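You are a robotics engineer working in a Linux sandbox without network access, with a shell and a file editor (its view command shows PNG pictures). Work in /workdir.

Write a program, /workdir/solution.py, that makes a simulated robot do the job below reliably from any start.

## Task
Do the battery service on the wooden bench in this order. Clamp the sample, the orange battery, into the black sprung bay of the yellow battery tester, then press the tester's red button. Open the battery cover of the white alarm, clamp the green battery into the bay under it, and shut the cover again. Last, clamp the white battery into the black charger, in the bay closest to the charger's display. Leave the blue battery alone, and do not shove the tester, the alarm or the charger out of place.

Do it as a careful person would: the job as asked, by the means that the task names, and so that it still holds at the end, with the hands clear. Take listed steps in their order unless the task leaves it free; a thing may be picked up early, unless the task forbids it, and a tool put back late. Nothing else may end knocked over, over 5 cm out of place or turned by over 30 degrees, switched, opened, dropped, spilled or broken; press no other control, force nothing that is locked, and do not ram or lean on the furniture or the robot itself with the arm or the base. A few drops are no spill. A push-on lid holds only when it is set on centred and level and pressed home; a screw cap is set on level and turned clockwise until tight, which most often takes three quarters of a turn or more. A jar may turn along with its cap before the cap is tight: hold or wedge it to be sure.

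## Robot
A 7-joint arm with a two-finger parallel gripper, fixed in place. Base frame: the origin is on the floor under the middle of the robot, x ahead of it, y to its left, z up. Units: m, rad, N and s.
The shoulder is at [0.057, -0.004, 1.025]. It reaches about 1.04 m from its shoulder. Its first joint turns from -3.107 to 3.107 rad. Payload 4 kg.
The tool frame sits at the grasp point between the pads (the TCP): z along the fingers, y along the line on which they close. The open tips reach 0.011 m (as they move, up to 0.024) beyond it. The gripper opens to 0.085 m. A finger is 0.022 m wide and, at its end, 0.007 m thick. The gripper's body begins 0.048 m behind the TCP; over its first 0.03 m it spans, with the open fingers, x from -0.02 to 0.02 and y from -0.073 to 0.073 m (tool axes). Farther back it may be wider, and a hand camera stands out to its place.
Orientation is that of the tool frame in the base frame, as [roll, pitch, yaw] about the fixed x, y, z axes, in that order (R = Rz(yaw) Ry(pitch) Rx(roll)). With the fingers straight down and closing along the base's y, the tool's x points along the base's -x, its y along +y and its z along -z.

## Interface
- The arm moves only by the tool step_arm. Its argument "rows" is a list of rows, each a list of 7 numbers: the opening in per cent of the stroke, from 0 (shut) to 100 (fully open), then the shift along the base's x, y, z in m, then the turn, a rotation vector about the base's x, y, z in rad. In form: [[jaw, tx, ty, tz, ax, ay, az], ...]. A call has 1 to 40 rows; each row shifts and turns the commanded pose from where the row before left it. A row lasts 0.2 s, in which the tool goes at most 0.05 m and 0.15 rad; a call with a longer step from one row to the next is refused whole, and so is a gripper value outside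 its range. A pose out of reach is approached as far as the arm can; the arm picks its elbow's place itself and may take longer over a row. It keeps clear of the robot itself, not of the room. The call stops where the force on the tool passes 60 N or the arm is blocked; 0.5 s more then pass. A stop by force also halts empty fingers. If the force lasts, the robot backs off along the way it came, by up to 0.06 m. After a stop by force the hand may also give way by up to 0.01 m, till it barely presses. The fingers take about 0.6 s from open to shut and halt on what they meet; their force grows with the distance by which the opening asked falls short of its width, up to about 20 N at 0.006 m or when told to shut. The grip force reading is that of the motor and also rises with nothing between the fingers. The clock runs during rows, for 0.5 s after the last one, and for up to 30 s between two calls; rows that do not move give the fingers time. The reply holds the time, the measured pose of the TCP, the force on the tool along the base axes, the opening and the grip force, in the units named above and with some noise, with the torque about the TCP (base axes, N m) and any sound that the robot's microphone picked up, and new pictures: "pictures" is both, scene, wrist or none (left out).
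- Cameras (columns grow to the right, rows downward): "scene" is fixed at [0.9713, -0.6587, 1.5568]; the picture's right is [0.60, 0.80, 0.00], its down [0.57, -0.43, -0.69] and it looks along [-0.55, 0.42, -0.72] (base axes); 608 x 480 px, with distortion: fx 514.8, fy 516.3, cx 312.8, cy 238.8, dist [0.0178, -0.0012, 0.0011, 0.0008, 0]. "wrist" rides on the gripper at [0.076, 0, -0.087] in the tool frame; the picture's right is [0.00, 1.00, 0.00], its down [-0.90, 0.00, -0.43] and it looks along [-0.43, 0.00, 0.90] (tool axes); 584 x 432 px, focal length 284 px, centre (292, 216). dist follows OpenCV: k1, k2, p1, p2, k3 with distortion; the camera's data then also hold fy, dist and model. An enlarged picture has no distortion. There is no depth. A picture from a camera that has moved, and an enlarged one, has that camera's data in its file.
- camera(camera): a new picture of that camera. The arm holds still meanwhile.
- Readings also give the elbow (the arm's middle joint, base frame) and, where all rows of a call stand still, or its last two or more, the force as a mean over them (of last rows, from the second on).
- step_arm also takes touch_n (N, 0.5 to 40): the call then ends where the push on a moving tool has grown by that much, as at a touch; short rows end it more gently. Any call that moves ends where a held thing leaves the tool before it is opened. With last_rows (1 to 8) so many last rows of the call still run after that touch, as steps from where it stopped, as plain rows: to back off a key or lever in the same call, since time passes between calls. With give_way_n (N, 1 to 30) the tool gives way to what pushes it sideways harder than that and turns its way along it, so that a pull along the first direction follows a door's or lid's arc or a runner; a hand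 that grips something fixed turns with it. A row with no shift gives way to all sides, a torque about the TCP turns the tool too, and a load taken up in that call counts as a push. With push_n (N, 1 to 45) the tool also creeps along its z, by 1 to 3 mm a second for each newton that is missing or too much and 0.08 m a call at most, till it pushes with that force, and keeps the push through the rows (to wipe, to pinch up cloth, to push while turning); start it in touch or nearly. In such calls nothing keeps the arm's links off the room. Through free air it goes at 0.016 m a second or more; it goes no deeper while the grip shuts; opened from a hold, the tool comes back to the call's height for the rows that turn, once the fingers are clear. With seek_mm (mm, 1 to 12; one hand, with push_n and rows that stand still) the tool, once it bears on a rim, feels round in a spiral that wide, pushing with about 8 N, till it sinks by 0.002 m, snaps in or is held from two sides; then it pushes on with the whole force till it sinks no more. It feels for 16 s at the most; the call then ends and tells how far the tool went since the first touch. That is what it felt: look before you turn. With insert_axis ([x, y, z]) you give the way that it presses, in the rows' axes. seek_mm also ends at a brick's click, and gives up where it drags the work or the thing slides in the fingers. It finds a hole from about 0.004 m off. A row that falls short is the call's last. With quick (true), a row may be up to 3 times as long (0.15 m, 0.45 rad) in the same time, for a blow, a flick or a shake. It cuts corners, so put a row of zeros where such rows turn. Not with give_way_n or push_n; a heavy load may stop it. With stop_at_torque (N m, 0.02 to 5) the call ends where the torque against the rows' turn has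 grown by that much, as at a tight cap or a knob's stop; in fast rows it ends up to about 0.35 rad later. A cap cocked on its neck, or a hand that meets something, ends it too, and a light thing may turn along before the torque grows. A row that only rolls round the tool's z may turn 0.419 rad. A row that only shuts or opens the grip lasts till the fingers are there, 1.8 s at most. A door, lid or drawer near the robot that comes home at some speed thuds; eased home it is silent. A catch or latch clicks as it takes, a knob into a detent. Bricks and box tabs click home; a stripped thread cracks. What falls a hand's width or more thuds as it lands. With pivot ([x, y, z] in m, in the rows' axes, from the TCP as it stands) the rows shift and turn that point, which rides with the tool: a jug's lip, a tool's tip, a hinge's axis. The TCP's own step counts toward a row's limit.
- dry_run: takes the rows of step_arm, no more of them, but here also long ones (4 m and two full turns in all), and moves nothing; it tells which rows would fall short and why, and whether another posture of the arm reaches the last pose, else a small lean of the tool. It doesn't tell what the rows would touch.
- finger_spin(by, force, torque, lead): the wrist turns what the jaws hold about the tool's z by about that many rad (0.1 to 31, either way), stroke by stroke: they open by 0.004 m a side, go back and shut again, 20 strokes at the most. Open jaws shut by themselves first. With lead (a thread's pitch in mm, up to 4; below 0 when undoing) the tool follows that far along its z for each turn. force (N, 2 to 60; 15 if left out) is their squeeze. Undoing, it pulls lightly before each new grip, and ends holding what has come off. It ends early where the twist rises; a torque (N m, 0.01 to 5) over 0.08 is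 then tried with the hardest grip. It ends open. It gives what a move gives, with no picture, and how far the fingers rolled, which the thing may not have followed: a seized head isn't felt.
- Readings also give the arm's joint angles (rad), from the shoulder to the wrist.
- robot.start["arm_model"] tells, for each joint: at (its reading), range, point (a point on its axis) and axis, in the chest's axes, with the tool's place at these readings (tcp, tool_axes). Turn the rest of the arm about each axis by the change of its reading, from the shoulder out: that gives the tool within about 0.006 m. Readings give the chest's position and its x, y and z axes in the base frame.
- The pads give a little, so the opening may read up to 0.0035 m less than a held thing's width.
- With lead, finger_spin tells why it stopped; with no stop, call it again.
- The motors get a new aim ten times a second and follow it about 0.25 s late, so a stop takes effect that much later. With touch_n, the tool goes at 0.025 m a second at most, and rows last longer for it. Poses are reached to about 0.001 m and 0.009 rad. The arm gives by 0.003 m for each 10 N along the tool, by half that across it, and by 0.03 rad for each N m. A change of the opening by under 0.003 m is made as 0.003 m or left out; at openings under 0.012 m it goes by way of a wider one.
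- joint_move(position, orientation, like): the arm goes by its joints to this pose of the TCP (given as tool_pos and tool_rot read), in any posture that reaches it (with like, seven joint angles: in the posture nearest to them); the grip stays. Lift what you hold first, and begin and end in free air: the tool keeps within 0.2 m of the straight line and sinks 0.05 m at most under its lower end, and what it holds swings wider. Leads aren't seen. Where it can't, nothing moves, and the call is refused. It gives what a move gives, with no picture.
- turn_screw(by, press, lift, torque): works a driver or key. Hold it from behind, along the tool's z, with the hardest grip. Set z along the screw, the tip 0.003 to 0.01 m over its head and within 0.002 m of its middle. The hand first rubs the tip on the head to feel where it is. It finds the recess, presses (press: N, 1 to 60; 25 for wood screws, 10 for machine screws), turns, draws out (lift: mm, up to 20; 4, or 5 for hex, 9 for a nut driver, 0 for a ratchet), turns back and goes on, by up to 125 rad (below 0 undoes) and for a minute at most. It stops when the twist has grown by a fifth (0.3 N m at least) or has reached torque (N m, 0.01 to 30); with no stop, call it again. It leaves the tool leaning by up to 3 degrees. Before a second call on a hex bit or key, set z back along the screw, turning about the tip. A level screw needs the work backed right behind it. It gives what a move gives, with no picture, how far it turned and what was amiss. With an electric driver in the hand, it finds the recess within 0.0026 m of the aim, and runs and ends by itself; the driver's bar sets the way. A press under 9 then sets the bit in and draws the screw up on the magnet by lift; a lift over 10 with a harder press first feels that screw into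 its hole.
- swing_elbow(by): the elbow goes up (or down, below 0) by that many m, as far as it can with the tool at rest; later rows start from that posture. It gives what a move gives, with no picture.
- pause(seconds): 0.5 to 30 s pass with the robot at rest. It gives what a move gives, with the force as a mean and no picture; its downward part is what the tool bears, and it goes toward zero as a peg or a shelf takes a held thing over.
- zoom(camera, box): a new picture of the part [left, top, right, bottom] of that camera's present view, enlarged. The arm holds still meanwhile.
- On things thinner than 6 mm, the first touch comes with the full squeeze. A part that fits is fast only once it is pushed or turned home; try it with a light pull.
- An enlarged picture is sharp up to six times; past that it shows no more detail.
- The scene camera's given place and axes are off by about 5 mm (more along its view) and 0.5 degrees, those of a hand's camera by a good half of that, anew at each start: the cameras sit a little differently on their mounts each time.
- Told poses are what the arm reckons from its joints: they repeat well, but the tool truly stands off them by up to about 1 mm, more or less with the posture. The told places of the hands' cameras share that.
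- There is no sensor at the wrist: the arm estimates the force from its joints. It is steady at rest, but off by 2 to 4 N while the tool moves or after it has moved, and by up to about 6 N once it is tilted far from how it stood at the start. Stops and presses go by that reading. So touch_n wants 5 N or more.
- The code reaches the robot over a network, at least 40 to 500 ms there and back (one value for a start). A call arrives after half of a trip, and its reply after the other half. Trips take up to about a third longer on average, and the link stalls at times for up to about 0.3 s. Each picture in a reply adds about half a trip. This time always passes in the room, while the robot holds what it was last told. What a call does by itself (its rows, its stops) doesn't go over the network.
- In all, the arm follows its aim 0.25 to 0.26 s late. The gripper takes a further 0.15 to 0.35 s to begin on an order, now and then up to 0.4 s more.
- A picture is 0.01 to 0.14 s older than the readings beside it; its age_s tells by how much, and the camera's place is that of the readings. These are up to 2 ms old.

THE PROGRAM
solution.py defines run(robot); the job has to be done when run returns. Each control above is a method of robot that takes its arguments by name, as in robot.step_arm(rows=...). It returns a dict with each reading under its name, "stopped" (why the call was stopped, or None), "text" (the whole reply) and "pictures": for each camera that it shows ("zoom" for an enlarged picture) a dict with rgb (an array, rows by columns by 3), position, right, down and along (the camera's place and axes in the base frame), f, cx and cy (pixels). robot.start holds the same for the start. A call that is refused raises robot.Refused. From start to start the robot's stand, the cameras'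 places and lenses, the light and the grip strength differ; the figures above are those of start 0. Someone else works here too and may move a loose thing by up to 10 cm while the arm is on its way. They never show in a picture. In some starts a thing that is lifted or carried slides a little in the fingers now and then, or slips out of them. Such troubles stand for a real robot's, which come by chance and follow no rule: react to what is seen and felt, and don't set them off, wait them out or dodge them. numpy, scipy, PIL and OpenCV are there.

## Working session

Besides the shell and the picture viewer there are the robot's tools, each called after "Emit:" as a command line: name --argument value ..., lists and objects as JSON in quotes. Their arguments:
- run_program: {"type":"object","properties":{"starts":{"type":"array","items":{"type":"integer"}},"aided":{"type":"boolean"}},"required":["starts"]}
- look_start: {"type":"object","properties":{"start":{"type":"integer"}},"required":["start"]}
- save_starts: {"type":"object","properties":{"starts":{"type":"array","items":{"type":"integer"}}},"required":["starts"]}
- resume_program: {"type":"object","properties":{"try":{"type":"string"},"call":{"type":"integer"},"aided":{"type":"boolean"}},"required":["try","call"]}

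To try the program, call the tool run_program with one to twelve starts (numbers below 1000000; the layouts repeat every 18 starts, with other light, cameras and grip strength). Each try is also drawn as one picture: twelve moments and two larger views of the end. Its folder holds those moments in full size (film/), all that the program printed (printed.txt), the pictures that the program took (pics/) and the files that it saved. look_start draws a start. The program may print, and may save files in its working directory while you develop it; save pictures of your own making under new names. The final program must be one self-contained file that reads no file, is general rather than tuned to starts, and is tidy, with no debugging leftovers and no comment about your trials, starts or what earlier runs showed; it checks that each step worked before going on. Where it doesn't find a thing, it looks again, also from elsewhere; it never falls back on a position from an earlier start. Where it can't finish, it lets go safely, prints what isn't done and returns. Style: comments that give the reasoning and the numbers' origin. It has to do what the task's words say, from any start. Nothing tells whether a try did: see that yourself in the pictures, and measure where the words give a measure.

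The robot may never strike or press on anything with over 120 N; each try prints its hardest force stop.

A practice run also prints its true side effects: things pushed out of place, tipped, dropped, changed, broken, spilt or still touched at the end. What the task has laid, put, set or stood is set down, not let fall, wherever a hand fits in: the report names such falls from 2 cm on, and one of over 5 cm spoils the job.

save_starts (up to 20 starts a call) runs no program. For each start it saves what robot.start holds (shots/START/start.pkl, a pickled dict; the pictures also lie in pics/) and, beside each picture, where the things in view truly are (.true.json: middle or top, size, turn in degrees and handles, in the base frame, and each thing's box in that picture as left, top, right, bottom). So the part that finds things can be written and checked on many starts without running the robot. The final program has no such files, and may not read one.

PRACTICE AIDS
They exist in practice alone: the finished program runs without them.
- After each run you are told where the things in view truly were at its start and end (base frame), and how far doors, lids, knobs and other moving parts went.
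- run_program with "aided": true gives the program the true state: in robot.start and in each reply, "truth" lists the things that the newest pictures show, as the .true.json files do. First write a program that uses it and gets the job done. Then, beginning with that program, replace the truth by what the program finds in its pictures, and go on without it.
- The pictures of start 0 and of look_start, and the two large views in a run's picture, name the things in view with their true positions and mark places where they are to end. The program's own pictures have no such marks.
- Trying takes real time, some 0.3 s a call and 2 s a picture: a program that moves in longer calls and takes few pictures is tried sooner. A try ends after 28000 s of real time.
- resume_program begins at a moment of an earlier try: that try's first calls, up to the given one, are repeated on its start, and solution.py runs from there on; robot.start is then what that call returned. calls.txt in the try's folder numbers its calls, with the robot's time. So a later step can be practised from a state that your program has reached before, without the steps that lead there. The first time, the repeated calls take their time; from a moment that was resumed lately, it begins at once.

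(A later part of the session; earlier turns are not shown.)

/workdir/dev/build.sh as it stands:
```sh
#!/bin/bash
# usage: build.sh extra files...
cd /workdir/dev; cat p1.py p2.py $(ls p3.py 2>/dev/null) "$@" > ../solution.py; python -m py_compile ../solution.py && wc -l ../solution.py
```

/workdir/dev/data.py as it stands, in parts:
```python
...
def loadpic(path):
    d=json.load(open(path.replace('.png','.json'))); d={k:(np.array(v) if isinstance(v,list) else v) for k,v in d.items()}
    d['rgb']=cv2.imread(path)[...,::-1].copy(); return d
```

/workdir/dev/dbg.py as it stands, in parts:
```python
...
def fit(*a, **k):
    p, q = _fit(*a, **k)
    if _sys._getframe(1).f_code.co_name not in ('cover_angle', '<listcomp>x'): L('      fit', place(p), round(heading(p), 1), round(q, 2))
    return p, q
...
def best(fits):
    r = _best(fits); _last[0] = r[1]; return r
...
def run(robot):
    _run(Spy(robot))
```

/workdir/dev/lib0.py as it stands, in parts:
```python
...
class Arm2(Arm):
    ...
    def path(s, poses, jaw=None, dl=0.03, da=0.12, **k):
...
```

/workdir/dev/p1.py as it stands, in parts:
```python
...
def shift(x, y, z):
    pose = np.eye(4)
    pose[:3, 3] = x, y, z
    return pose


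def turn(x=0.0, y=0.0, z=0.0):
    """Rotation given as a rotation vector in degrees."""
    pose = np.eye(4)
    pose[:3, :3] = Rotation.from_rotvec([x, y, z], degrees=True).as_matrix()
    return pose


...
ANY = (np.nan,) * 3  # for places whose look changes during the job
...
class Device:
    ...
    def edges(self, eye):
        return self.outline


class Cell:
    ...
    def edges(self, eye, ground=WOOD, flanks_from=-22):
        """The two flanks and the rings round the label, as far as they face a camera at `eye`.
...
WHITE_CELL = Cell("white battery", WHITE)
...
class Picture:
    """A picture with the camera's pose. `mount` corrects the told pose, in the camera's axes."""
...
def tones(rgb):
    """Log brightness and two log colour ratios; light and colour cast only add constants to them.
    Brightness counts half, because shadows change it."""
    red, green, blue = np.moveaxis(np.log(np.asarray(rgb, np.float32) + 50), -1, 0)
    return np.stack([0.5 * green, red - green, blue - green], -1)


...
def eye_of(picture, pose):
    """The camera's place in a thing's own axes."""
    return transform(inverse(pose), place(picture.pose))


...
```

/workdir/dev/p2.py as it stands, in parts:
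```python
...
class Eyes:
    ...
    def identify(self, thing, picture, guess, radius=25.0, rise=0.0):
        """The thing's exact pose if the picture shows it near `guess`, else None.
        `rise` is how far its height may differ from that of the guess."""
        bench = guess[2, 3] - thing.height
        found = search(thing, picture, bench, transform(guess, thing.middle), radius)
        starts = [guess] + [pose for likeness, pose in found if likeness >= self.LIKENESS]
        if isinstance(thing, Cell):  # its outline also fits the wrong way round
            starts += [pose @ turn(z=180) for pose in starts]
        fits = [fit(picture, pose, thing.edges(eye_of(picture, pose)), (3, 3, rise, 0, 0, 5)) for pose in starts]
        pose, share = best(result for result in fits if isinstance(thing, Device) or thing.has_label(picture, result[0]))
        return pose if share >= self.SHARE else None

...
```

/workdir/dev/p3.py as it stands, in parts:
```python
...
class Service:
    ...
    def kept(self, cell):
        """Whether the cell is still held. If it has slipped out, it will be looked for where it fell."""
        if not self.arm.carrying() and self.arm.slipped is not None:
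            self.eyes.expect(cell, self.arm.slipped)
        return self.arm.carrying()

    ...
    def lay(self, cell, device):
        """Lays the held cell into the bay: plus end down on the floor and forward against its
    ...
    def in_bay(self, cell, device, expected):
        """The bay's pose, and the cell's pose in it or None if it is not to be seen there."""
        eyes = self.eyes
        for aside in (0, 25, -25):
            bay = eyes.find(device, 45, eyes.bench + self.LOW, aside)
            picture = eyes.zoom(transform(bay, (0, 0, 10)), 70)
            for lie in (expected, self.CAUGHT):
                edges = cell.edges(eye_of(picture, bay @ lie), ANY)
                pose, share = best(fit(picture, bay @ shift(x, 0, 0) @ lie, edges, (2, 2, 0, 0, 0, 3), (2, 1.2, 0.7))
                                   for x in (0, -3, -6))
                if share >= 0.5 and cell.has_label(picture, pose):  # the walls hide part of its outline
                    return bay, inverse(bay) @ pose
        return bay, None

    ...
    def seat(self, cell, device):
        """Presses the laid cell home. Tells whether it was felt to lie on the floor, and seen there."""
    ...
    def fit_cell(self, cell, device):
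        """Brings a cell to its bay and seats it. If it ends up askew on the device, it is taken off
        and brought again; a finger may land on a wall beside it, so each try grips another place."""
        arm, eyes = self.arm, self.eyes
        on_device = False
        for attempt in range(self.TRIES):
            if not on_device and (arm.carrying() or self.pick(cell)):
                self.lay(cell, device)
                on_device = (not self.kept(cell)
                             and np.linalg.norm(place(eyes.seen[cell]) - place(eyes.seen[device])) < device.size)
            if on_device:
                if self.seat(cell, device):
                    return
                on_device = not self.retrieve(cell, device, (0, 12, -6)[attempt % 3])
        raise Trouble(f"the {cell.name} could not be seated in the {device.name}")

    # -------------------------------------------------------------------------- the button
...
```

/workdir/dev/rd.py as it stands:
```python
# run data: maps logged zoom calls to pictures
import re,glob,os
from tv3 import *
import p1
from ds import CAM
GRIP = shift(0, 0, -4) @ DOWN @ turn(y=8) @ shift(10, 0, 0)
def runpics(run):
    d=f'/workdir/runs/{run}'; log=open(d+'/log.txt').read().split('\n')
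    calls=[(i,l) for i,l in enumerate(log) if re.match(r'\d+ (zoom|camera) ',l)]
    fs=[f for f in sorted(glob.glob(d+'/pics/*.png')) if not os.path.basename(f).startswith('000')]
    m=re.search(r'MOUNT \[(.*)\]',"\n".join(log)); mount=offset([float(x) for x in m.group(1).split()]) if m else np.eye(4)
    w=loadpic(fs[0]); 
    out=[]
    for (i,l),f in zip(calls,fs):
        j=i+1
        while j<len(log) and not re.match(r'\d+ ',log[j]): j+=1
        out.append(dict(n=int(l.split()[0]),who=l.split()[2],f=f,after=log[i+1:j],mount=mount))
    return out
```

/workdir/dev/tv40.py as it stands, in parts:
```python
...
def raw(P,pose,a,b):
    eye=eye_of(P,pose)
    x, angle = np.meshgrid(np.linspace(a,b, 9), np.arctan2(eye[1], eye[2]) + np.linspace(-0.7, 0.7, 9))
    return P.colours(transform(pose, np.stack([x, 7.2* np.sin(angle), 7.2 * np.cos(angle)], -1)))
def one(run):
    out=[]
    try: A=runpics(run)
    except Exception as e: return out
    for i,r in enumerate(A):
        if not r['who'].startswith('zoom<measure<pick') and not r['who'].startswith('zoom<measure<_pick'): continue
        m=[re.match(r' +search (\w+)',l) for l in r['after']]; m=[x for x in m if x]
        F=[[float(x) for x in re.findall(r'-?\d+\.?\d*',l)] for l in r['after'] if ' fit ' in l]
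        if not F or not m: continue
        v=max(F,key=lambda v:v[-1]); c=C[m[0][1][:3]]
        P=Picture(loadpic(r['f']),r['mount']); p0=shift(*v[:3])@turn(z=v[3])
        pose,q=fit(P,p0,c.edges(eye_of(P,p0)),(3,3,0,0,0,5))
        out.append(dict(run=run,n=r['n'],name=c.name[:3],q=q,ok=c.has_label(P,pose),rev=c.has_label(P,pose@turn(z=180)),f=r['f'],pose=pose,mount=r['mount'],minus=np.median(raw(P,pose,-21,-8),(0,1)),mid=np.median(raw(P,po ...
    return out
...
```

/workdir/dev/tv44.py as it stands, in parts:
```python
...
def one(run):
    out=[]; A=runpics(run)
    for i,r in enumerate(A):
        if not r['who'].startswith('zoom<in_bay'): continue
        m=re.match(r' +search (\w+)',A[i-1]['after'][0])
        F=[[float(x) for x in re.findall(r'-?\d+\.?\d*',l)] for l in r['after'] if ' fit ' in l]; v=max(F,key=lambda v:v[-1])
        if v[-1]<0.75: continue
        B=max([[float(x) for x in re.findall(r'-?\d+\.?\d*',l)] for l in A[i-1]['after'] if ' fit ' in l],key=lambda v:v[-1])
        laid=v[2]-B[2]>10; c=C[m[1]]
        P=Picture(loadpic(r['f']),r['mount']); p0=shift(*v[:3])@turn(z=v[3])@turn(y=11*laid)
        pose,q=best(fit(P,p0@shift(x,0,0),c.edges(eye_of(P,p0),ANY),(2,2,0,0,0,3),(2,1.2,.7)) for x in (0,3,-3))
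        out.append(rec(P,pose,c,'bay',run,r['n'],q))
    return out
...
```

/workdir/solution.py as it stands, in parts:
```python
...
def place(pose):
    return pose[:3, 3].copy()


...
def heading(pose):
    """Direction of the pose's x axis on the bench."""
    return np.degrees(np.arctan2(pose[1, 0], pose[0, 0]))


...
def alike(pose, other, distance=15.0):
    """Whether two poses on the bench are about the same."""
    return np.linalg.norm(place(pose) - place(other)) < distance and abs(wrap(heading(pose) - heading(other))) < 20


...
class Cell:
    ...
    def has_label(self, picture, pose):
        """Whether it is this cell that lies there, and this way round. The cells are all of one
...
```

View /tmp/a.png

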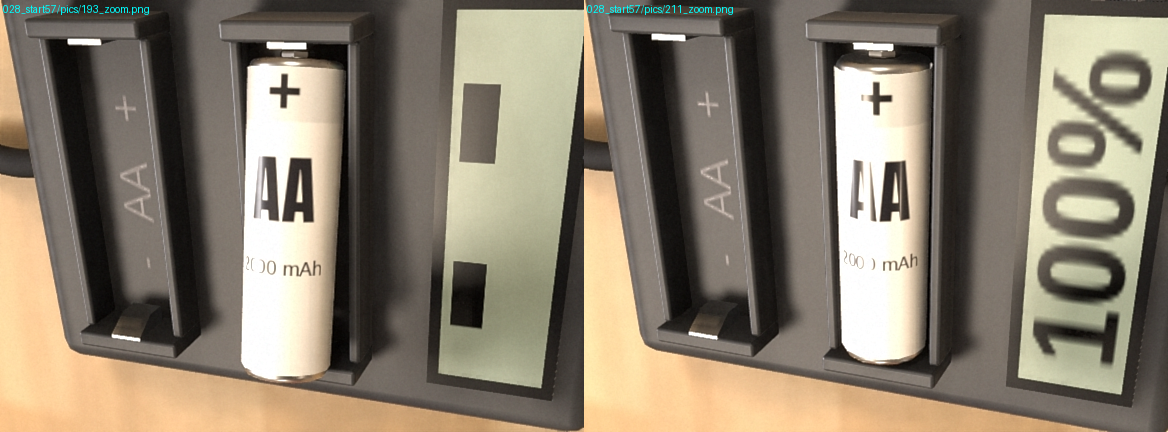

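```bash
cd /workdir/dev; cat > tv47.py <<'EOF'
from rd import *
import glob,os
from multiprocessing import Pool
from tv40 import raw
c=WHITE_CELL
def step(P,pose):
    sh=lambda a,b: tones(raw(P,pose,a,b))[...,0].mean()
    return int(1000*sum(e*(sh(16.2*e,21*e)-sh(13.2*e,14.6*e)) for e in (1,-1)))
def fits(r): return [[float(x) for x in re.findall(r'-?\d+\.?\d*',l)] for l in r['after'] if ' fit ' in l]
def one(run):
    out=[]; A=runpics(run)
    for i,r in enumerate(A):
        F=fits(r)
        if not F: continue
        if r['who'].startswith('zoom<in_bay') and 'charger' in A[i-1]['after'][0]:
            v=max(F,key=lambda v:v[-1]); B=max(fits(A[i-1]),key=lambda v:v[-1]); laid=v[2]-B[2]>10
            if v[-1]<0.6: continue
            P=Picture(loadpic(r['f']),r['mount']); p0=shift(*v[:3])@turn(z=v[3])@turn(y=11*laid)
            pose,q=best(fit(P,p0@shift(x,0,0),c.edges(eye_of(P,p0),ANY),(2,2,0,0,0,3),(2,1.2,.7)) for x in (0,3,-3))
            out.append(('bay',step(P,pose),run[:3]+run[9:],r['n'],int(raw(P,pose,-21,-8)[...,1].mean()))); out.append(('chg',B[-1],run[:3]+run[9:],laid))
        elif r['who'].startswith('zoom<measure<find') and 'white' in r['after'][0]:
            v=max(F,key=lambda v:v[-1])
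            if v[-1]<0.85: continue
            P=Picture(loadpic(r['f']),r['mount']); p0=shift(*v[:3])@turn(z=v[3])
            pose,q=best(fit(P,p0@shift(x,0,0),c.edges(eye_of(P,p0)),(3,3,0,0,0,5)) for x in (0,3,-3))
            out.append(('find',-abs(step(P,pose)),run[:3]+run[9:],r['n'],int(raw(P,pose,-21,-8)[...,1].mean())))
    return out
runs=[os.path.basename(d) for d in sorted(glob.glob('/workdir/runs/02[0-8]_start*'))]
with Pool(8) as p: R=sum(p.map(one,runs),[])
for k in ('bay','find','chg'):
    v=sorted((r[1:] for r in R if r[0]==k),reverse=k!='chg'); print(k,len(v),v[:7],v[len(v)//2])
EOF
python tv47.py
```

```text
bay 100 [(280, '02851', 163, 201), (110, '02739', 406, 100), (9, '02739', 400, 122), (-19, '02741', 307, 221), (-26, '02741', 322, 223), (-26, '02638', 318, 173), (-27, '02021', 241, 185)] (-78, '02848', 66, 166)
find 99 [(-21, '02741', 278, 214), (-22, '02739', 354, 202), (-24, '02322', 226, 195), (-29, '02322', 247, 204), (-29, '02322', 231, 203), (-30, '02860', 135, 187), (-30, '02322', 239, 197)] (-91, '02857', 88, 244)
chg 100 [(0.71, '02638', False), (0.74, '02264021', False), (0.76, '021101', False), (0.76, '021202', False), (0.76, '022130011', False), (0.76, '02326', False), (0.76, '02327', False)] (1.0, '021606', True)
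```

Emit:
run_program --starts '[22,39,42,54,61]' --aided true

```text
start 22: the program ran to its end; ended at 486 s after 277 calls; force stops 0; side effects: none; picture: runs/029_start22/film.png
truly, at the start (base frame, m): rechargeable battery middle [0.413, -0.237, 0.857], turned 135.0 degrees; battery tester bay top [0.447, -0.037, 0.866], turned 45.0 degrees; battery tester test button middle [0.492, -0.045, 0.868], slid to -0.0 (shut 0.0, open 0.002); alarm battery cover middle [0.352, -0.487, 0.882], turned to -0.0 degrees (shut 0.0, open 105.0); rechargeable battery middle [0.258, -0.293, 0.857], turned -45.0 degrees; alarm battery bay top [0.351, -0.485, 0.862], turned -135.0 degrees; rechargeable battery middle [0.336, -0.159, 0.857], turned 135.0 degrees; charger front bay top [0.643, -0.41, 0.87], turned -135.0 degrees; battery tester middle [0.461, -0.051, 0.863], turned 45.0 degrees; rechargeable battery middle [0.244, -0.209, 0.857], turned 135.0 degrees; blusher brush middle [0.608, -0.099, 0.863], turned 50.0 degrees; foundation brush middle [0.651, -0.142, 0.86], turned 50.0 degrees
truly, at the end (base frame, m): rechargeable battery middle [0.447, -0.036, 0.873], turned 136.0 degrees; battery tester bay top [0.447, -0.037, 0.866], turned 45.0 degrees; battery tester test button middle [0.492, -0.045, 0.868], slid to -0.0 (shut 0.0, open 0.002); alarm battery cover middle [0.357, -0.491, 0.882], turned to -0.0 degrees (shut 0.0, open 105.0); alarm battery bay top [0.355, -0.489, 0.862], turned -137.0 degrees; rechargeable battery middle [0.642, -0.414, 0.877], turned 134.0 degrees; charger front bay top [0.641, -0.413, 0.87], turned -135.0 degrees; charger rear bay spring middle [0.684, -0.42, 0.876], slid to -0.0 (shut 0.0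, open 0.002); battery charger middle [0.645, -0.417, 0.865], turned -135.0 degrees; brush washer ribbed disc middle [0.771, -0.297, 0.894], turned to -0.0 degrees (shut 0.0, open 360.0); toothbrush head middle [0.55, -0.543, 1.05], turned -135.0 degrees; brush washer power button middle [0.722, -0.248, 0.89], slid to -0.0 (shut 0.0, open 0.002); brush washer middle [0.762, -0.288, 0.898], turned -135.0 degrees; electric toothbrush power button middle [0.54, -0.534, 0.957], slid to -0.0 (shut 0.0, open 0.002); electric toothbrush middle [0.551, -0.545, 0.937], turned -135.0 degrees; battery charger cord middle [0.761, -0.495, 0.86]
truly, parts that move: battery tester test button slides from 0 (shut) to 2 (open) mm: -0 at the start, -0 to 0.9 on the way, -0 at the end; alarm battery cover turns from 0 (shut) to 105 (open) degrees: -0 at the start, -0 to 105 on the way, -0 at the end; battery tester bay spring slides from 0 (shut) to 2 (open) mm: -0 at the start, -0 to -0 on the way, -0 at the end; brush washer power button slides from 0 (shut) to 2 (open) mm: -0 at the start, -0 to -0 on the way, -0 at the end; charger front bay spring slides from 0 (shut) to 2 (open) mm: -0 at the start, -0 to 1.6 on the way, 1.5 at the end; alarm test button slides from 0 (shut) to 2 (open) mm: -0 at the start, -0 to -0 on the way, -0 at the end; electric toothbrush power button slides from 0 (shut) to 2 (open) mm: -0 at the start, -0 to -0 on the way, -0 at the end; charger rear bay spring slides from 0 (shut) to 2 (open) mm: -0 at the start, -0 to -0 on the way, -0 at the end
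The battery service is done.

start 39: the program ran to its end; ended at 1401 s after 671 calls; force stops 0; side effects: charger was pushed out of place; picture: runs/029_start39/film.png
truly, at the start (base frame, m): rechargeable battery middle [0.52, -0.272, 0.857], turned 135.0 degrees; battery tester bay top [0.553, -0.072, 0.866], turned 45.0 degrees; battery tester test button middle [0.598, -0.081, 0.868], slid to -0.0 (shut 0.0, open 0.002); alarm battery cover middle [0.458, -0.522, 0.882], turned to -0.0 degrees (shut 0.0, open 105.0); rechargeable battery middle [0.364, -0.329, 0.857], turned -45.0 degrees; alarm battery bay top [0.457, -0.52, 0.862], turned -135.0 degrees; rechargeable battery middle [0.442, -0.195, 0.857], turned 135.0 degrees; charger front bay top [0.75, -0.445, 0.87], turned -135.0 degrees; rechargeable battery middle [0.35, -0.244, 0.857], turned 135.0 degrees; alarm test button middle [0.405, -0.5, 0.884], slid to -0.0 (shut 0.0, open 0.002); carbon monoxide alarm middle [0.437, -0.5, 0.866], turned -135.0 degrees
truly, at the end (base frame, m): rechargeable battery middle [0.554, -0.072, 0.873], turned -44.0 degrees; battery tester bay top [0.553, -0.071, 0.866], turned 45.0 degrees; battery tester test button middle [0.598, -0.08, 0.868], slid to -0.0 (shut 0.0, open 0.002); alarm battery cover middle [0.465, -0.53, 0.882], turned to -0.0 degrees (shut 0.0, open 105.0); alarm battery bay top [0.463, -0.528, 0.862], turned -137.0 degrees; rechargeable battery middle [0.74, -0.502, 0.882], turned 112.0 degrees; charger front bay top [0.739, -0.499, 0.87], turned -128.0 degrees; toothbrush head middle [0.656, -0.578, 1.05], turned -135.0 degrees; electric toothbrush power button middle [0.647, -0.569, 0.957], slid to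 -0.0 (shut 0.0, open 0.002); electric toothbrush middle [0.658, -0.58, 0.937], turned -135.0 degrees; charger front bay spring middle [0.755, -0.479, 0.876], slid to -0.0 (shut 0.0, open 0.002); charger rear bay spring middle [0.782, -0.5, 0.876], slid to -0.0 (shut 0.0, open 0.002); battery charger middle [0.743, -0.502, 0.865], turned -128.0 degrees; toothbrush charger middle [0.658, -0.58, 0.866], turned -135.0 degrees; battery charger cord middle [0.867, -0.55, 0.86]; battery charger plug middle [0.939, -0.564, 0.921], turned -135.0 degrees
truly, parts that move: battery tester test button slides from 0 (shut) to 2 (open) mm: -0 at the start, -0 to 1.1 on the way, -0 at the end; alarm battery cover turns from 0 (shut) to 105 (open) degrees: -0 at the start, -0 to 105 on the way, -0 at the end; alarm test button slides from 0 (shut) to 2 (open) mm: -0 at the start, -0 to -0 on the way, -0 at the end; battery tester bay spring slides from 0 (shut) to 2 (open) mm: -0 at the start, -0 to 0.9 on the way, 0.7 at the end; brush washer ribbed disc turns from 0 (shut) to 360 (open) degrees: -0 at the start, -0 to -0 on the way, -0 at the end; electric toothbrush power button slides from 0 (shut) to 2 (open) mm: -0 at the start, -0 to -0 on the way, -0 at the end; charger front bay spring slides from 0 (shut) to 2 (open) mm: -0 at the start, -0 to -0 on the way, -0 at the end; alarm battery bay spring slides from 0 (shut) to 2 (open) mm: -0 at the start, -0 to 1.4 on the way, 1.4 at the end
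Stopped, because the white battery could not be seated in the charger. Not done: clamp the white battery into the charger.

start 42: the program ran to its end; ended at 891 s after 476 calls; force stops 0; side effects: none; picture: runs/029_start42/film.png
truly, at the start (base frame, m): rechargeable battery middle [0.519, -0.273, 0.857], turned 135.0 degrees; battery tester bay top [0.553, -0.072, 0.866], turned 45.0 degrees; battery tester test button middle [0.598, -0.081, 0.868], slid to -0.0 (shut 0.0, open 0.002); alarm battery cover middle [0.458, -0.522, 0.882], turned to -0.0 degrees (shut 0.0, open 105.0); rechargeable battery middle [0.364, -0.329, 0.857], turned -45.0 degrees; alarm battery bay top [0.457, -0.521, 0.862], turned -135.0 degrees; rechargeable battery middle [0.442, -0.195, 0.857], turned 135.0 degrees; charger front bay top [0.749, -0.446, 0.87], turned -135.0 degrees; rechargeable battery middle [0.35, -0.244, 0.857], turned 135.0 degrees; battery tester middle [0.567, -0.087, 0.863], turned 45.0 degrees
truly, at the end (base frame, m): rechargeable battery middle [0.556, -0.07, 0.873], turned -45.0 degrees; alarm battery cover middle [0.462, -0.531, 0.882], turned to -0.0 degrees (shut 0.0, open 105.0); alarm battery bay top [0.461, -0.529, 0.862], turned -137.0 degrees; rechargeable battery middle [0.765, -0.468, 0.885], turned -75.0 degrees; charger front bay top [0.753, -0.453, 0.87], turned -139.0 degrees; charger front bay spring middle [0.773, -0.436, 0.876], slid to -0.0 (shut 0.0, open 0.002); toothbrush head middle [0.656, -0.578, 1.05], turned -135.0 degrees; charger rear bay spring middle [0.796, -0.462, 0.876], slid to -0.0 (shut 0.0, open 0.002); battery charger middle [0.757, -0.456, 0.865], turned -139.0 degrees;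 electric toothbrush middle [0.657, -0.58, 0.937], turned -135.0 degrees; brush washer ribbed disc middle [0.877, -0.333, 0.894], turned to -0.0 degrees (shut 0.0, open 360.0); battery charger cord middle [0.869, -0.534, 0.86]; brush washer power button middle [0.828, -0.284, 0.89], slid to -0.0 (shut 0.0, open 0.002); brush washer middle [0.868, -0.324, 0.898], turned -135.0 degrees; toothbrush charger middle [0.657, -0.58, 0.866], turned -135.0 degrees; battery charger plug middle [0.939, -0.564, 0.921], turned -135.0 degrees
truly, parts that move: battery tester test button slides from 0 (shut) to 2 (open) mm: -0 at the start, -0 to 1.1 on the way, -0 at the end; alarm battery cover turns from 0 (shut) to 105 (open) degrees: -0 at the start, -0 to 105 on the way, -0 at the end; battery tester bay spring slides from 0 (shut) to 2 (open) mm: -0 at the start, -0 to 1.6 on the way, 1.4 at the end; alarm test button slides from 0 (shut) to 2 (open) mm: -0 at the start, -0 to -0 on the way, -0 at the end; charger front bay spring slides from 0 (shut) to 2 (open) mm: -0 at the start, -0 to -0 on the way, -0 at the end; electric toothbrush power button slides from 0 (shut) to 2 (open) mm: -0 at the start, -0 to -0 on the way, -0 at the end; alarm battery bay spring slides from 0 (shut) to 2 (open) mm: -0 at the start, -0 to 1.4 on the way, 1.4 at the end; charger rear bay spring slides from 0 (shut) to 2 (open) mm: -0 at the start, -0 to -0 on the way, -0 at the end
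Stopped, because the white battery could not be seated in the charger. Not done: clamp the white battery into the charger.

start 54: the program ran to its end; ended at 601 s after 306 calls; force stops 0; side effects: none; picture: runs/029_start54/film.png
truly, at the start (base frame, m): rechargeable battery middle [0.519, -0.273, 0.857], turned 135.0 degrees; battery tester bay top [0.553, -0.072, 0.866], turned 45.0 degrees; battery tester test button middle [0.598, -0.081, 0.868], slid to -0.0 (shut 0.0, open 0.002); alarm battery cover middle [0.458, -0.522, 0.882], turned to -0.0 degrees (shut 0.0, open 105.0); rechargeable battery middle [0.364, -0.329, 0.857], turned -45.0 degrees; alarm battery bay top [0.457, -0.521, 0.862], turned -135.0 degrees; rechargeable battery middle [0.442, -0.195, 0.857], turned 135.0 degrees; charger front bay top [0.749, -0.446, 0.87], turned -135.0 degrees; rechargeable battery middle [0.35, -0.244, 0.857], turned 135.0 degrees; alarm test button middle [0.405, -0.5, 0.884], slid to -0.0 (shut 0.0, open 0.002); carbon monoxide alarm middle [0.437, -0.5, 0.866], turned -135.0 degrees; battery tester middle [0.567, -0.087, 0.863], turned 45.0 degrees; toothbrush head middle [0.656, -0.578, 1.05], turned -135.0 degrees; electric toothbrush power button middle [0.646, -0.569, 0.957], slid to -0.0 (shut 0.0, open 0.002)
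truly, at the end (base frame, m): rechargeable battery middle [0.552, -0.065, 0.873], turned -45.0 degrees; battery tester bay top [0.551, -0.065, 0.866], turned 43.0 degrees; battery tester test button middle [0.596, -0.075, 0.868], slid to -0.0 (shut 0.0, open 0.002); rechargeable battery middle [0.75, -0.449, 0.877], turned -45.0 degrees; charger front bay top [0.749, -0.448, 0.87], turned -135.0 degrees; charger rear bay spring middle [0.792, -0.454, 0.876], slid to -0.0 (shut 0.0, open 0.002); battery charger middle [0.753, -0.451, 0.865], turned -135.0 degrees; brush washer ribbed disc middle [0.877, -0.333, 0.894], turned to -0.0 degrees (shut 0.0, open 360.0); toothbrush head middle [0.656, -0.578, 1.05], turned -135.0 degrees; brush washer power button middle [0.828, -0.284, 0.89], slid to -0.0 (shut 0.0, open 0.002); brush washer middle [0.868, -0.324, 0.898], turned -135.0 degrees; electric toothbrush power button middle [0.646, -0.569, 0.957], slid to -0.0 (shut 0.0, open 0.002); electric toothbrush middle [0.657, -0.58, 0.937], turned -135.0 degrees; battery charger cord middle [0.868, -0.529, 0.86]; battery charger plug middle [0.939, -0.564, 0.921], turned -135.0 degrees; toothbrush charger middle [0.657, -0.58, 0.866], turned -135.0 degrees
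truly, parts that move: battery tester test button slides from 0 (shut) to 2 (open) mm: -0 at the start, -0 to 1.4 on the way, -0 at the end; alarm battery cover turns from 0 (shut) to 105 (open) degrees: -0 at the start, -0 to 104.8 on the way, -0 at the end; alarm test button slides from 0 (shut) to 2 (open) mm: -0 at the start, -0 to -0 on the way, -0 at the end; electric toothbrush power button slides from 0 (shut) to 2 (open) mm: -0 at the start, -0 to -0 on the way, -0 at the end; battery tester bay spring slides from 0 (shut) to 2 (open) mm: -0 at the start, -0 to -0 on the way, -0 at the end; brush washer power button slides from 0 (shut) to 2 (open) mm: -0 at the start, -0 to -0 on the way, -0 at the end; brush washer ribbed disc turns from 0 (shut) to 360 (open) degrees: -0 at the start, -0 to -0 on the way, -0 at the end; charger front bay spring slides from 0 (shut) to 2 (open) mm: -0 at the start, -0 to 1.5 on the way, 1.4 at the end
The battery service is done.

start 61: the program ran to its end; ended at 465 s after 272 calls; force stops 0; side effects: none; picture: runs/029_start61/film.png
truly, at the start (base frame, m): rechargeable battery middle [0.413, -0.237, 0.857], turned 135.0 degrees; battery tester bay top [0.447, -0.037, 0.866], turned 45.0 degrees; battery tester test button middle [0.492, -0.045, 0.868], slid to -0.0 (shut 0.0, open 0.002); alarm battery cover middle [0.352, -0.487, 0.882], turned to -0.0 degrees (shut 0.0, open 105.0); rechargeable battery middle [0.258, -0.293, 0.857], turned -45.0 degrees; alarm battery bay top [0.351, -0.485, 0.862], turned -135.0 degrees; rechargeable battery middle [0.336, -0.159, 0.857], turned 135.0 degrees; charger front bay top [0.643, -0.41, 0.87], turned -135.0 degrees; toothbrush head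 middle [0.55, -0.543, 1.05], turned -135.0 degrees; electric toothbrush power button middle [0.54, -0.534, 0.957], slid to -0.0 (shut 0.0, open 0.002); alarm test button middle [0.299, -0.465, 0.884], slid to -0.0 (shut 0.0, open 0.002); carbon monoxide alarm middle [0.33, -0.465, 0.866], turned -135.0 degrees; electric toothbrush middle [0.551, -0.545, 0.937], turned -135.0 degrees; rechargeable battery middle [0.244, -0.209, 0.857], turned 135.0 degrees; battery charger middle [0.647, -0.414, 0.865], turned -135.0 degrees; toothbrush charger middle [0.551, -0.545, 0.866], turned -135.0 degrees
truly, at the end (base frame, m): rechargeable battery middle [0.447, -0.035, 0.873], turned -46.0 degrees; battery tester bay top [0.447, -0.036, 0.866], turned 45.0 degrees; battery tester test button middle [0.492, -0.045, 0.868], slid to -0.0 (shut 0.0, open 0.002); alarm battery cover middle [0.357, -0.493, 0.882], turned to -0.0 degrees (shut 0.0, open 105.0); alarm battery bay top [0.355, -0.491, 0.862], turned -136.0 degrees; rechargeable battery middle [0.641, -0.411, 0.877], turned 134.0 degrees; charger front bay top [0.642, -0.411, 0.87], turned -134.0 degrees; charger rear bay spring middle [0.685, -0.418, 0.876], slid to -0.0 (shut 0.0, open 0.002); battery charger middle [0.646, -0.415, 0.865], turned -134.0 degrees; brush washer ribbed disc middle [0.771, -0.297, 0.894], turned to -0.0 degrees (shut 0.0, open 360.0); toothbrush head middle [0.55, -0.543, 1.05], turned -135.0 degrees; brush washer power button middle [0.722, -0.248, 0.89], slid to -0.0 (shut 0.0, open 0.002); brush washer middle [0.762, -0.288, 0.898], turned -135.0 degrees; electric toothbrush middle [0.551, -0.545, 0.937], turned -135.0 degrees; battery charger cord middle [0.762, -0.493, 0.86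]; battery charger plug middle [0.833, -0.529, 0.921], turned -135.0 degrees
truly, parts that move: battery tester test button slides from 0 (shut) to 2 (open) mm: -0 at the start, -0 to 1.8 on the way, -0 at the end; alarm battery cover turns from 0 (shut) to 105 (open) degrees: -0 at the start, -0 to 105 on the way, -0 at the end; electric toothbrush power button slides from 0 (shut) to 2 (open) mm: -0 at the start, -0 to -0 on the way, -0 at the end; alarm test button slides from 0 (shut) to 2 (open) mm: -0 at the start, -0 to -0 on the way, -0 at the end; charger front bay spring slides from 0 (shut) to 2 (open) mm: -0 at the start, -0 to 1.6 on the way, 1.6 at the end; battery tester bay spring slides from 0 (shut) to 2 (open) mm: -0 at the start, -0 to 0.4 on the way, -0 at the end; brush washer power button slides from 0 (shut) to 2 (open) mm: -0 at the start, -0 to -0 on the way, -0 at the end; steriliser box start button slides from 0 (shut) to 2 (open) mm: -0 at the start, -0 to -0 on the way, -0 at the end
The battery service is done.
```

```bash
cd /workdir/dev; for d in ../runs/029_start{39,42}; do echo "== ${d##*start} $(grep '^@\|ERR charger' $d/log.txt | awk '/PICK whi/{p=1} p' | grep '^@' | grep -v 'MOUNT\|UNWIND\|PICK.*True\|lay True' | sed 's/^@//' | tr '\n' ';' | cut -c1-1700)"; done; grep "^@bay" ../runs/029_start39/log.txt | head -4
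```

```text
== 39 hand -0.5 q0.92 T(-0 -0 -0 t103);DROP [ 734. -461.  934.];bay 0.7 -1.1 -0.4 q0.55 T(3 0 12 t77);18N 3.3;18N 3.2;18N 3.4;18N 3.4;seated False;bay 1.1 -1.6 2.1 q0.56 T(3 0 12 t77);18N 3.4;18N 3.5;18N 3.5;18N 3.3;seated False;bay 1.2 -1.6 2.1 q0.61 T(3 1 12 t77);18N 3.3;18N 3.3;18N 3.2;18N 3.0;seated False;bay NONE q0.55 T(5 1 13 t76);ONTOP [-1.0, -0.0, 4.0] 0.56 [4.0, 1.0, 13.0];touch 7.2;RETRIEVED False;bay NONE q0.56 T(6 3 13 t76);ONTOP [-1.0, -1.0, 4.0] 0.94 [5.0, 3.0, 13.0];touch 6.3;RETRIEVED False;bay NONE q0.56 T(5 4 13 t76);ONTOP [-2.0, -0.0, 4.0] 0.95 [4.0, 4.0, 13.0];touch 3.2;RETRIEVED False;bay NONE q0.59 T(5 1 13 t76);ONTOP [-2.0, -1.0, 3.0] 0.94 [4.0, 2.0, 13.0];touch 4.4;RETRIEVED False;bay -0.6 -1.1 2.6 q0.53 T(1 0 12 t77);18N 2.7;18N 2.0;18N 2.2;18N 2.2;seated False;bay NONE q0.50 T(2 2 12 t77);ONTOP [-3.0, 0.0, 5.0] 0.94 [1.0, 3.0, 12.0];touch 2.2;RETRIEVED False;bay 0.7 -1.9 1.6 q0.50 T(1 3 12 t77);18N 2.6;18N 2.5;18N 2.2;18N 1.6;seated False;bay 0.8 -1.5 2.2 q0.50 T(1 2 12 t77);18N 2.8;18N 3.1;18N 3.0;18N 2.8;seated False;bay 0.8 -1.5 2.4 q0.56 T(2 2 12 t77);18N 3.1;18N 2.8;18N 2.8;18N 2.5;seated False;bay NONE q0.52 T(2 2 12 t77);ONTOP [-3.0, -0.0, 5.0] 0.97 [2.0, 2.0, 12.0];touch 3.5;RETRIEVED False;bay NONE q0.59 T(2 2 12 t77);ONTOP [-2.0, 1.0, 3.0] 0.91 [2.0, 3.0, 12.0];touch 10.2;RETRIEVED False;bay 0.8 -1.5 2.3 q0.55 T(1 2 12 t77);18N 2.6;18N 2.6;18N 2.4;18N 2.3;seated False;bay NONE q0.58 T(2 2 12 t77);ONTOP [-2.0, -0.0, 5.0] 0.95 [1.0, 2.0, 12.0];touch 3.5;RETRIEVED False;
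== 42 hand 0.3 q0.87 T(1 -0 2 t102);DROP [ 735. -459.  934.];bay -4.5 2.5 -6.8 q0.82 T(-6 3 13 t104);ONTOP [2.0, 2.0, 1.0] 0.77 [-5.0, 3.0, 14.0];touch 7.1;RETRIEVED False;bay -4.4 0.3 -5.0 q0.95 T(-5 1 13 t104);ONTOP [-2.0, 2.0, 5.0] 0.8 [-5.0, 1.0, 14.0];touch 3.7;RETRIEVED False;bay -3.7 3.2 -11.9 q0.61 T(-4 3 13 t103);ONTOP [-23.0, 26.0, -3.0] 0.67 [-4.0, 3.0, 14.0];touch 38.6;RETRIEVED False;bay -3.7 3.2 -12.7 q0.74 T(-4 3 13 t103);ONTOP [2.0, 0.0, 2.0] 0.67 [-4.0, 3.0, 14.0];touch -6.7;RETRIEVED False;bay -3.8 -1.8 1.5 q0.68 T(-4 3 13 t103);ONTOP [-3.0, 0.0, 4.0] 0.98 [-4.0, 3.0, 14.0];touch 1.3;RETRIEVED False;bay -3.2 -1.6 2.1 q0.67 T(-4 3 13 t104);ONTOP [-0.0, -0.0, 1.0] 0.94 [-4.0, 3.0, 14.0];touch 2.3;RETRIEVED False;bay -4.1 -1.8 0.6 q0.55 T(-2 6 15 t92);ONTOP [3.0, 1.0, -0.0] 0.86 [-2.0, 6.0, 16.0];touch -3.4;RETRIEVED False;bay -4.7 -1.7 1.3 q0.59 T(-2 6 15 t92);ONTOP [-2.0, 0.0, 2.0] 1.0 [-3.0, 6.0, 16.0];touch 3.2;RETRIEVED False;
@bay -0.1 -1.0 -0.3 q0.95 T(1 -1 11 t99)
@bay -0.1 -1.4 0.6 q0.92 T(1 -2 7 t90)
@bay -0.2 0.2 2.4 q0.75 T(0 -3 12 t102)
@bay 0.2 0.8 -3.8 q0.70 T(1 -1 7 t90)
```

```bash
cd /workdir/dev; python - <<'EOF'
s=open('p3.py').read()
def rep(a,b):
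    global s
    assert s.count(a)==1,a
    s=s.replace(a,b)
rep('''                if share >= 0.5 and cell.has_label(picture, pose):  # the walls hide part of its outline
''','''                if share >= needed and cell.has_label(picture, pose):
''')
rep('''        eyes = self.eyes
        for aside in (0, 25, -25):
''','''        eyes = self.eyes
        needed = 0.5 if expected is self.SEATED else eyes.SHARE  # down in the bay, walls hide part of its outline
        for aside in (0, 25, -25):
''')
rep('''                self.lay(cell, device)
                on_device = (not self.kept(cell)
                             and np.linalg.norm(place(eyes.seen[cell]) - place(eyes.seen[device])) < device.size)
            if on_device:
                if self.seat(cell, device):
                    return
''','''                self.lay(cell, device)
                home = eyes.seen[device]
                on_device = not self.kept(cell) and np.linalg.norm(place(eyes.seen[cell]) - place(home)) < device.size
            if on_device:
                if self.seat(cell, device):
                    return
                if not alike(eyes.seen[device], home, 20):  # more tries would shove it out of place
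                    break
''')
open('p3.py','w').write(s)
EOF
./build.sh; awk 'length>120{print FILENAME": "FNR": "length}' ../solution.py; python -m pyflakes ../solution.py 2>&1 | head; grep -n -i "start[0-9 ]\|trial\|debug\|earlier\|todo\|open(" ../solution.py | grep -v "start, \|start =\|start)\|start +\|start \*\|start @\|for start\|start in\|- start" ; sed -n '/    def grasp/,/    # ----.* the button/p' ../solution.py
```

```text
1179 ../solution.py
../solution.py: 643: 121
../solution.py: 896: 123
python3.13: No module named pyflakes
    def grasp(self, cell, tips):
        """Lowers the open fingers round a cell until they touch what it lies on, and takes it.
        Gives how much higher than at `tips` it lay, or None if the cell is not held."""
        arm = self.arm
        arm.settle(tips @ shift(0, 0, -16))  # along the fingers, so that a leaning hand passes the cell too
        arm.go(tips @ shift(0, 0, -2), touch=6)
        arm.go(shift(0, 0, -14) @ tips, pace=1, touch=6)
        rise = arm.tips[2, 3] - tips[2, 3] + 1.7  # the grip leaves 1.7 mm of air under the fingers
        if rise < 4.5:  # else a finger has landed on top of something
            arm.settle(shift(0, 0, rise) @ tips)
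            arm.grip(0)
        arm.rise(40)
        return rise if self.kept(cell) else None

    def pick(self, cell):
        """Takes a cell off the bench, after a last look from just above in case it was moved.
        That look goes by the outline alone, since the fingers then shade the label."""
        arm, eyes = self.arm, self.eyes
        pose = eyes.find(cell, 45, eyes.bench + self.HIGH)
        arm.grip(22)
        arm.go(shift(0, 0, 18) @ pose @ inverse(self.GRIP), touch=8)
        picture = eyes.zoom(place(pose), cell.size + 25, hand=False)
        edges = cell.edges(eye_of(picture, pose))
        pose, share = best(fit(picture, pose @ shift(x, 0, 0), edges, (3, 3, 0, 0, 0, 5)) for x in (0, 4, -4, 8, -8))
        if share < eyes.SHARE:
            return False
        self.taken_from = pose @ inverse(self.GRIP)
        rise = self.grasp(cell, self.taken_from)
        if rise is not None:
            eyes.level(rise)
        return rise is not None

    def put_back(self):
        """Sets the held cell down where it was taken from."""
        arm = self.arm
        arm.travel(shift(0, 0, 30) @ self.taken_from, self.clearance(self.taken_from))
        arm.rise(-45, pace=1.5, touch=6)
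        arm.grip(22)
        arm.rise(40)

    def retrieve(self, cell, device, along):
        """Takes a cell that lies loose on a device back to the bench, gripping it `along` mm further
        towards its plus end than usual. Tells whether the device is rid of it."""
        arm, eyes = self.arm, self.eyes
        pose = eyes.on_top(cell, device, eyes.bench + self.HIGH)
        if pose is None:
            return True
        bay_axis = shift(*place(pose)) @ turn(z=heading(eyes.seen[device]))
        tips = self.rolled(pose @ shift(along, 0, 0) @ inverse(self.GRIP), bay_axis, device)
        arm.grip(18.5)  # any wider, and the fingers would pass outside a bay's walls
        arm.go(shift(0, 0, 30) @ tips, touch=8)
        if self.grasp(cell, tips) is None:
            return False
        self.put_back()
        eyes.expect(cell, self.taken_from)
        return True

    def in_hand(self, cell):
        """The held cell's pose in the tips' frame, or None if it no longer sits as it was taken.
        The pads leave it free to slide along its axis; only its plus half shows past them."""
        guess = self.arm.tips @ self.GRIP
        picture = self.eyes.zoom(place(guess), 75, hand=False)
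        starts = [self.arm.tips @ self.GRIP @ shift(x, 0, 0) for x in range(-9, 10, 3)]
        pose, share = best(fit(picture, start, cell.edges(eye_of(picture, start), ANY, 6), (3, 0, 0, 0, 0, 0), (2, 1, 0.7))
                           for start in starts)
        return inverse(self.arm.tips) @ pose if share >= 0.55 else None

    def rolled(self, tips, cell_pose, device):
        """Rolls the tips' pose about the cell's axis: away from the alarm's open cover, and as far
        as the arm's reach needs."""
        if device is ALARM:
            tips = cell_pose @ turn(x=6) @ inverse(cell_pose) @ tips
        up = shift(0, 0, 22)
        return inverse(up) @ self.arm.lean(up @ tips, place(up @ cell_pose), cell_pose[:3, 0])

    def lay(self, cell, device):
        """Lays the held cell into the bay: plus end down on the floor and forward against its
        contact, which leaves the minus end just inside the end wall, on top of the spring."""
        arm, eyes = self.arm, self.eyes
        bay = eyes.find(device, 30, self.clearance(eyes.seen[device]))
        if not arm.carrying():
            return
        grip = self.in_hand(cell)
        if grip is None:
            self.put_back()
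            return

        def slanted(nub, tilt, skew=0.0):
            """The tips' pose that holds the cell's plus end at x = `nub`, just over the floor."""
            pose = bay @ shift(nub, 0, 7.5) @ turn(z=skew) @ turn(y=tilt) @ shift(-Cell.LENGTH / 2, 0, 0)
            return self.rolled(pose @ inverse(grip), pose, device)

        def over_walls(tips):
            """Whether the fingers' ends clear the side walls, 8 mm high and 10 mm off the middle."""
            x, y = np.meshgrid((-10, 10), np.r_[np.linspace(-14, -7, 15), np.linspace(7, 14, 15)])
            ends = transform(inverse(bay) @ tips, np.stack([x, y, 0 * x], -1))
            return ends[abs(ends[..., 1]) < 10.5][:, 2].min() > 8.8

        tilt = next((t for t in range(13, 22) if over_walls(slanted(26, t))), 22)
        # Let go, the minus end falls to 11 degrees. In a leaning hand it slides down the lower finger
        # for about 0.7 of that way, towards the far wall; the aim is turned against that.
        _, sideways, up = (inverse(bay) @ slanted(26, tilt))[:3, 2]
        skew = 0.7 * (tilt - 11) * sideways / -up
        entry = slanted(22.5, max(tilt, 16), skew)
        arm.go(shift(0, 0, 22) @ entry)
        arm.settle(shift(0, 0, 9) @ entry)
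        arm.go(entry, pace=1.5, touch=6)
        early = max(0, arm.tips[2, 3] - entry[2, 3])
        if not arm.carrying() or early > 4:  # it has met something other than the bay's floor
            arm.rise(35, pace=6)
            return
        # The contact is at x = 25.3; the last millimetre makes sure that the cell gets there.
        path = slanted(25.5, max(tilt, 16), skew), slanted(26.5, tilt, skew)
        arm.follow([shift(0, 0, early) @ pose for pose in path], pace=1)
        arm.grip(17.5)
        eyes.expect(cell, bay)
        arm.go(arm.tips @ shift(0, 0, -30), pace=6)

    def in_bay(self, cell, device, expected):
        """The bay's pose, and the cell's pose in it or None if it is not to be seen there."""
        eyes = self.eyes
        needed = 0.5 if expected is self.SEATED else eyes.SHARE  # down in the bay, walls hide part of its outline
        for aside in (0, 25, -25):
            bay = eyes.find(device, 45, eyes.bench + self.LOW, aside)
            picture = eyes.zoom(transform(bay, (0, 0, 10)), 70)
            for lie in (expected, self.CAUGHT):
                edges = cell.edges(eye_of(picture, bay @ lie), ANY)
                pose, share = best(fit(picture, bay @ shift(x, 0, 0) @ lie, edges, (2, 2, 0, 0, 0, 3), (2, 1.2, 0.7))
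                                   for x in (0, -3, -6))
                if share >= needed and cell.has_label(picture, pose):
                    return bay, inverse(bay) @ pose
        return bay, None

    @staticmethod
    def lies_true(lie):
        """Between the walls of the bay. Further back the cell rests on the end wall, where no push seats it."""
        return lie is not None and lie[0, 3] > -1.0 and abs(lie[1, 3]) < 2.3 and abs(heading(lie)) < 4

    def press_on(self, tips):
        """Presses firmly on the cell, and gives how far above this pose the tips then stop."""
        arm = self.arm
        arm.settle(shift(0, 0, 13) @ tips)
        arm.rise(-35, pace=1, touch=18)
        height = arm.tips[2, 3] - tips[2, 3]
        if height < self.SLID:  # the fingers may be round the cell; they must not draw it out
            gap = arm.asked
            arm.grip(18)
            arm.rise(13 - height, pace=5)
            arm.grip(gap)
        else:
            arm.rise(13 - height, pace=5)
        return height

    def press_in(self, bay, device):
        """Presses the cell down past the spring until both its halves lie on the floor."""
        arm = self.arm
        halves = [self.rolled(centre @ shift(0, 0, 6.8) @ DOWN, centre, device)
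                  for centre in (bay @ shift(x, 0, Cell.RADIUS) for x in (-9, 9))]
        # A narrow gap between the fingers cradles the cell. A leaning hand needs more of it to get
        # its push over the cell's axis; in an upright one the cell would pry a wide gap open.
        arm.grip(3 + np.degrees(np.arccos(min(1, -halves[0][2, 2]))) / 6)
        arm.go(shift(0, 0, 24) @ halves[0])
        for depth in (5, 10, 15, None):  # the arm gives, so each mm aimed too deep pushes with 2 to 3 N
            for tips in halves:
                height = self.press_on(tips)
                if not self.SLID < height < self.PROUD:
                    break
            if height < self.PROUD or depth is None:
                break
            # The cell's rim can lock on the knee of the spring, where no straight push moves it.
            # Rocking from side to side on the way down slides it off.
            path = [shift(*(2 * (-1) ** i * bay[:3, 1])) @ shift(0, 0, z) @ tips
                    for i, z in enumerate(np.arange(5, -depth - 1, -2.5))]
            if not arm.follow([shift(0, 0, 7) @ tips, *path, shift(0, 0, -depth) @ tips, shift(0, 0, 13) @ tips],
                              pace=1.5, touch=40):
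                arm.rise(12, pace=5)
        arm.rise(20)
        return self.SLID < height < self.PROUD

    def seat(self, cell, device):
        """Presses the laid cell home. Tells whether it was felt to lie on the floor, and seen there."""
        bay, lie = self.in_bay(cell, device, self.LAID)
        for _ in range(3):
            if not self.lies_true(lie):
                break
            seated = self.press_in(bay, device)
            bay, lie = self.in_bay(cell, device, self.SEATED if seated else self.LAID)
            if seated and lie is not None:
                return True
        return False

    def fit_cell(self, cell, device):
        """Brings a cell to its bay and seats it. If it ends up askew on the device, it is taken off
        and brought again; a finger may land on a wall beside it, so each try grips another place."""
        arm, eyes = self.arm, self.eyes
        on_device = False
        for attempt in range(self.TRIES):
            if not on_device and (arm.carrying() or self.pick(cell)):
                self.lay(cell, device)
                home = eyes.seen[device]
                on_device = not self.kept(cell) and np.linalg.norm(place(eyes.seen[cell]) - place(home)) < device.size
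            if on_device:
                if self.seat(cell, device):
                    return
                if not alike(eyes.seen[device], home, 20):  # more tries would shove it out of place
                    break
                on_device = not self.retrieve(cell, device, (0, 12, -6)[attempt % 3])
        raise Trouble(f"the {cell.name} could not be seated in the {device.name}")

    # -------------------------------------------------------------------------- the button
```

```bash
cd /workdir/dev; python - <<'EOF'
def rep(a,b):
    global s
    assert s.count(a)==1,a
    s=s.replace(a,b)
s=open('p3.py').read()
rep("abs(lie[1, 3]) < 2.3 and abs(heading(lie)) < 4\n","abs(lie[1, 3]) < 2.8 and abs(heading(lie)) < 4.5\n")
rep('''        starts = [self.arm.tips @ self.GRIP @ shift(x, 0, 0) for x in range(-9, 10, 3)]
        pose, share = best(fit(picture, start, cell.edges(eye_of(picture, start), ANY, 6), (3, 0, 0, 0, 0, 0), (2, 1, 0.7))
                           for start in starts)
''','''        edges = cell.edges(eye_of(picture, guess), ANY, flanks_from=6)
        pose, share = best(fit(picture, guess @ shift(x, 0, 0), edges, (3, 0, 0, 0, 0, 0), (2, 1, 0.7))
                           for x in range(-9, 10, 3))
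''')
open('p3.py','w').write(s)
s=open('p2.py').read()
rep('''        pose, share = best(result for result in fits if isinstance(thing, Device) or thing.has_label(picture, result[0]))
''','''        pose, share = best((p, share) for p, share in fits if isinstance(thing, Device) or thing.has_label(picture, p))
''')
open('p2.py','w').write(s)
EOF
./build.sh; awk 'length>120{print FILENAME": "FNR": "length}' ../solution.py; grep -c "_wrap\|Spy\|Dropper\|log.txt" ../solution.py; md5sum ../solution.py; cp ../solution.py final_a.py; python - <<'EOF'
import ast,collections
t=ast.parse(open('/workdir/solution.py').read())
defs={n.name for n in ast.walk(t) if isinstance(n,(ast.FunctionDef,ast.ClassDef))}|{x.id for n in t.body if isinstance(n,ast.Assign) for g in n.targets for x in ast.walk(g) if isinstance(x,ast.Name)}
used={n.id for n in ast.walk(t) if isinstance(n,ast.Name) and isinstance(n.ctx,ast.Load)}|{n.attr for n in ast.walk(t) if isinstance(n,ast.Attribute)}
print('unused',defs-used)
EOF
```

```text
1179 ../solution.py
0
4cf38c7a5c9bbad66189573218dcdf00  ../solution.py
unused {'run', '__init__'}
```

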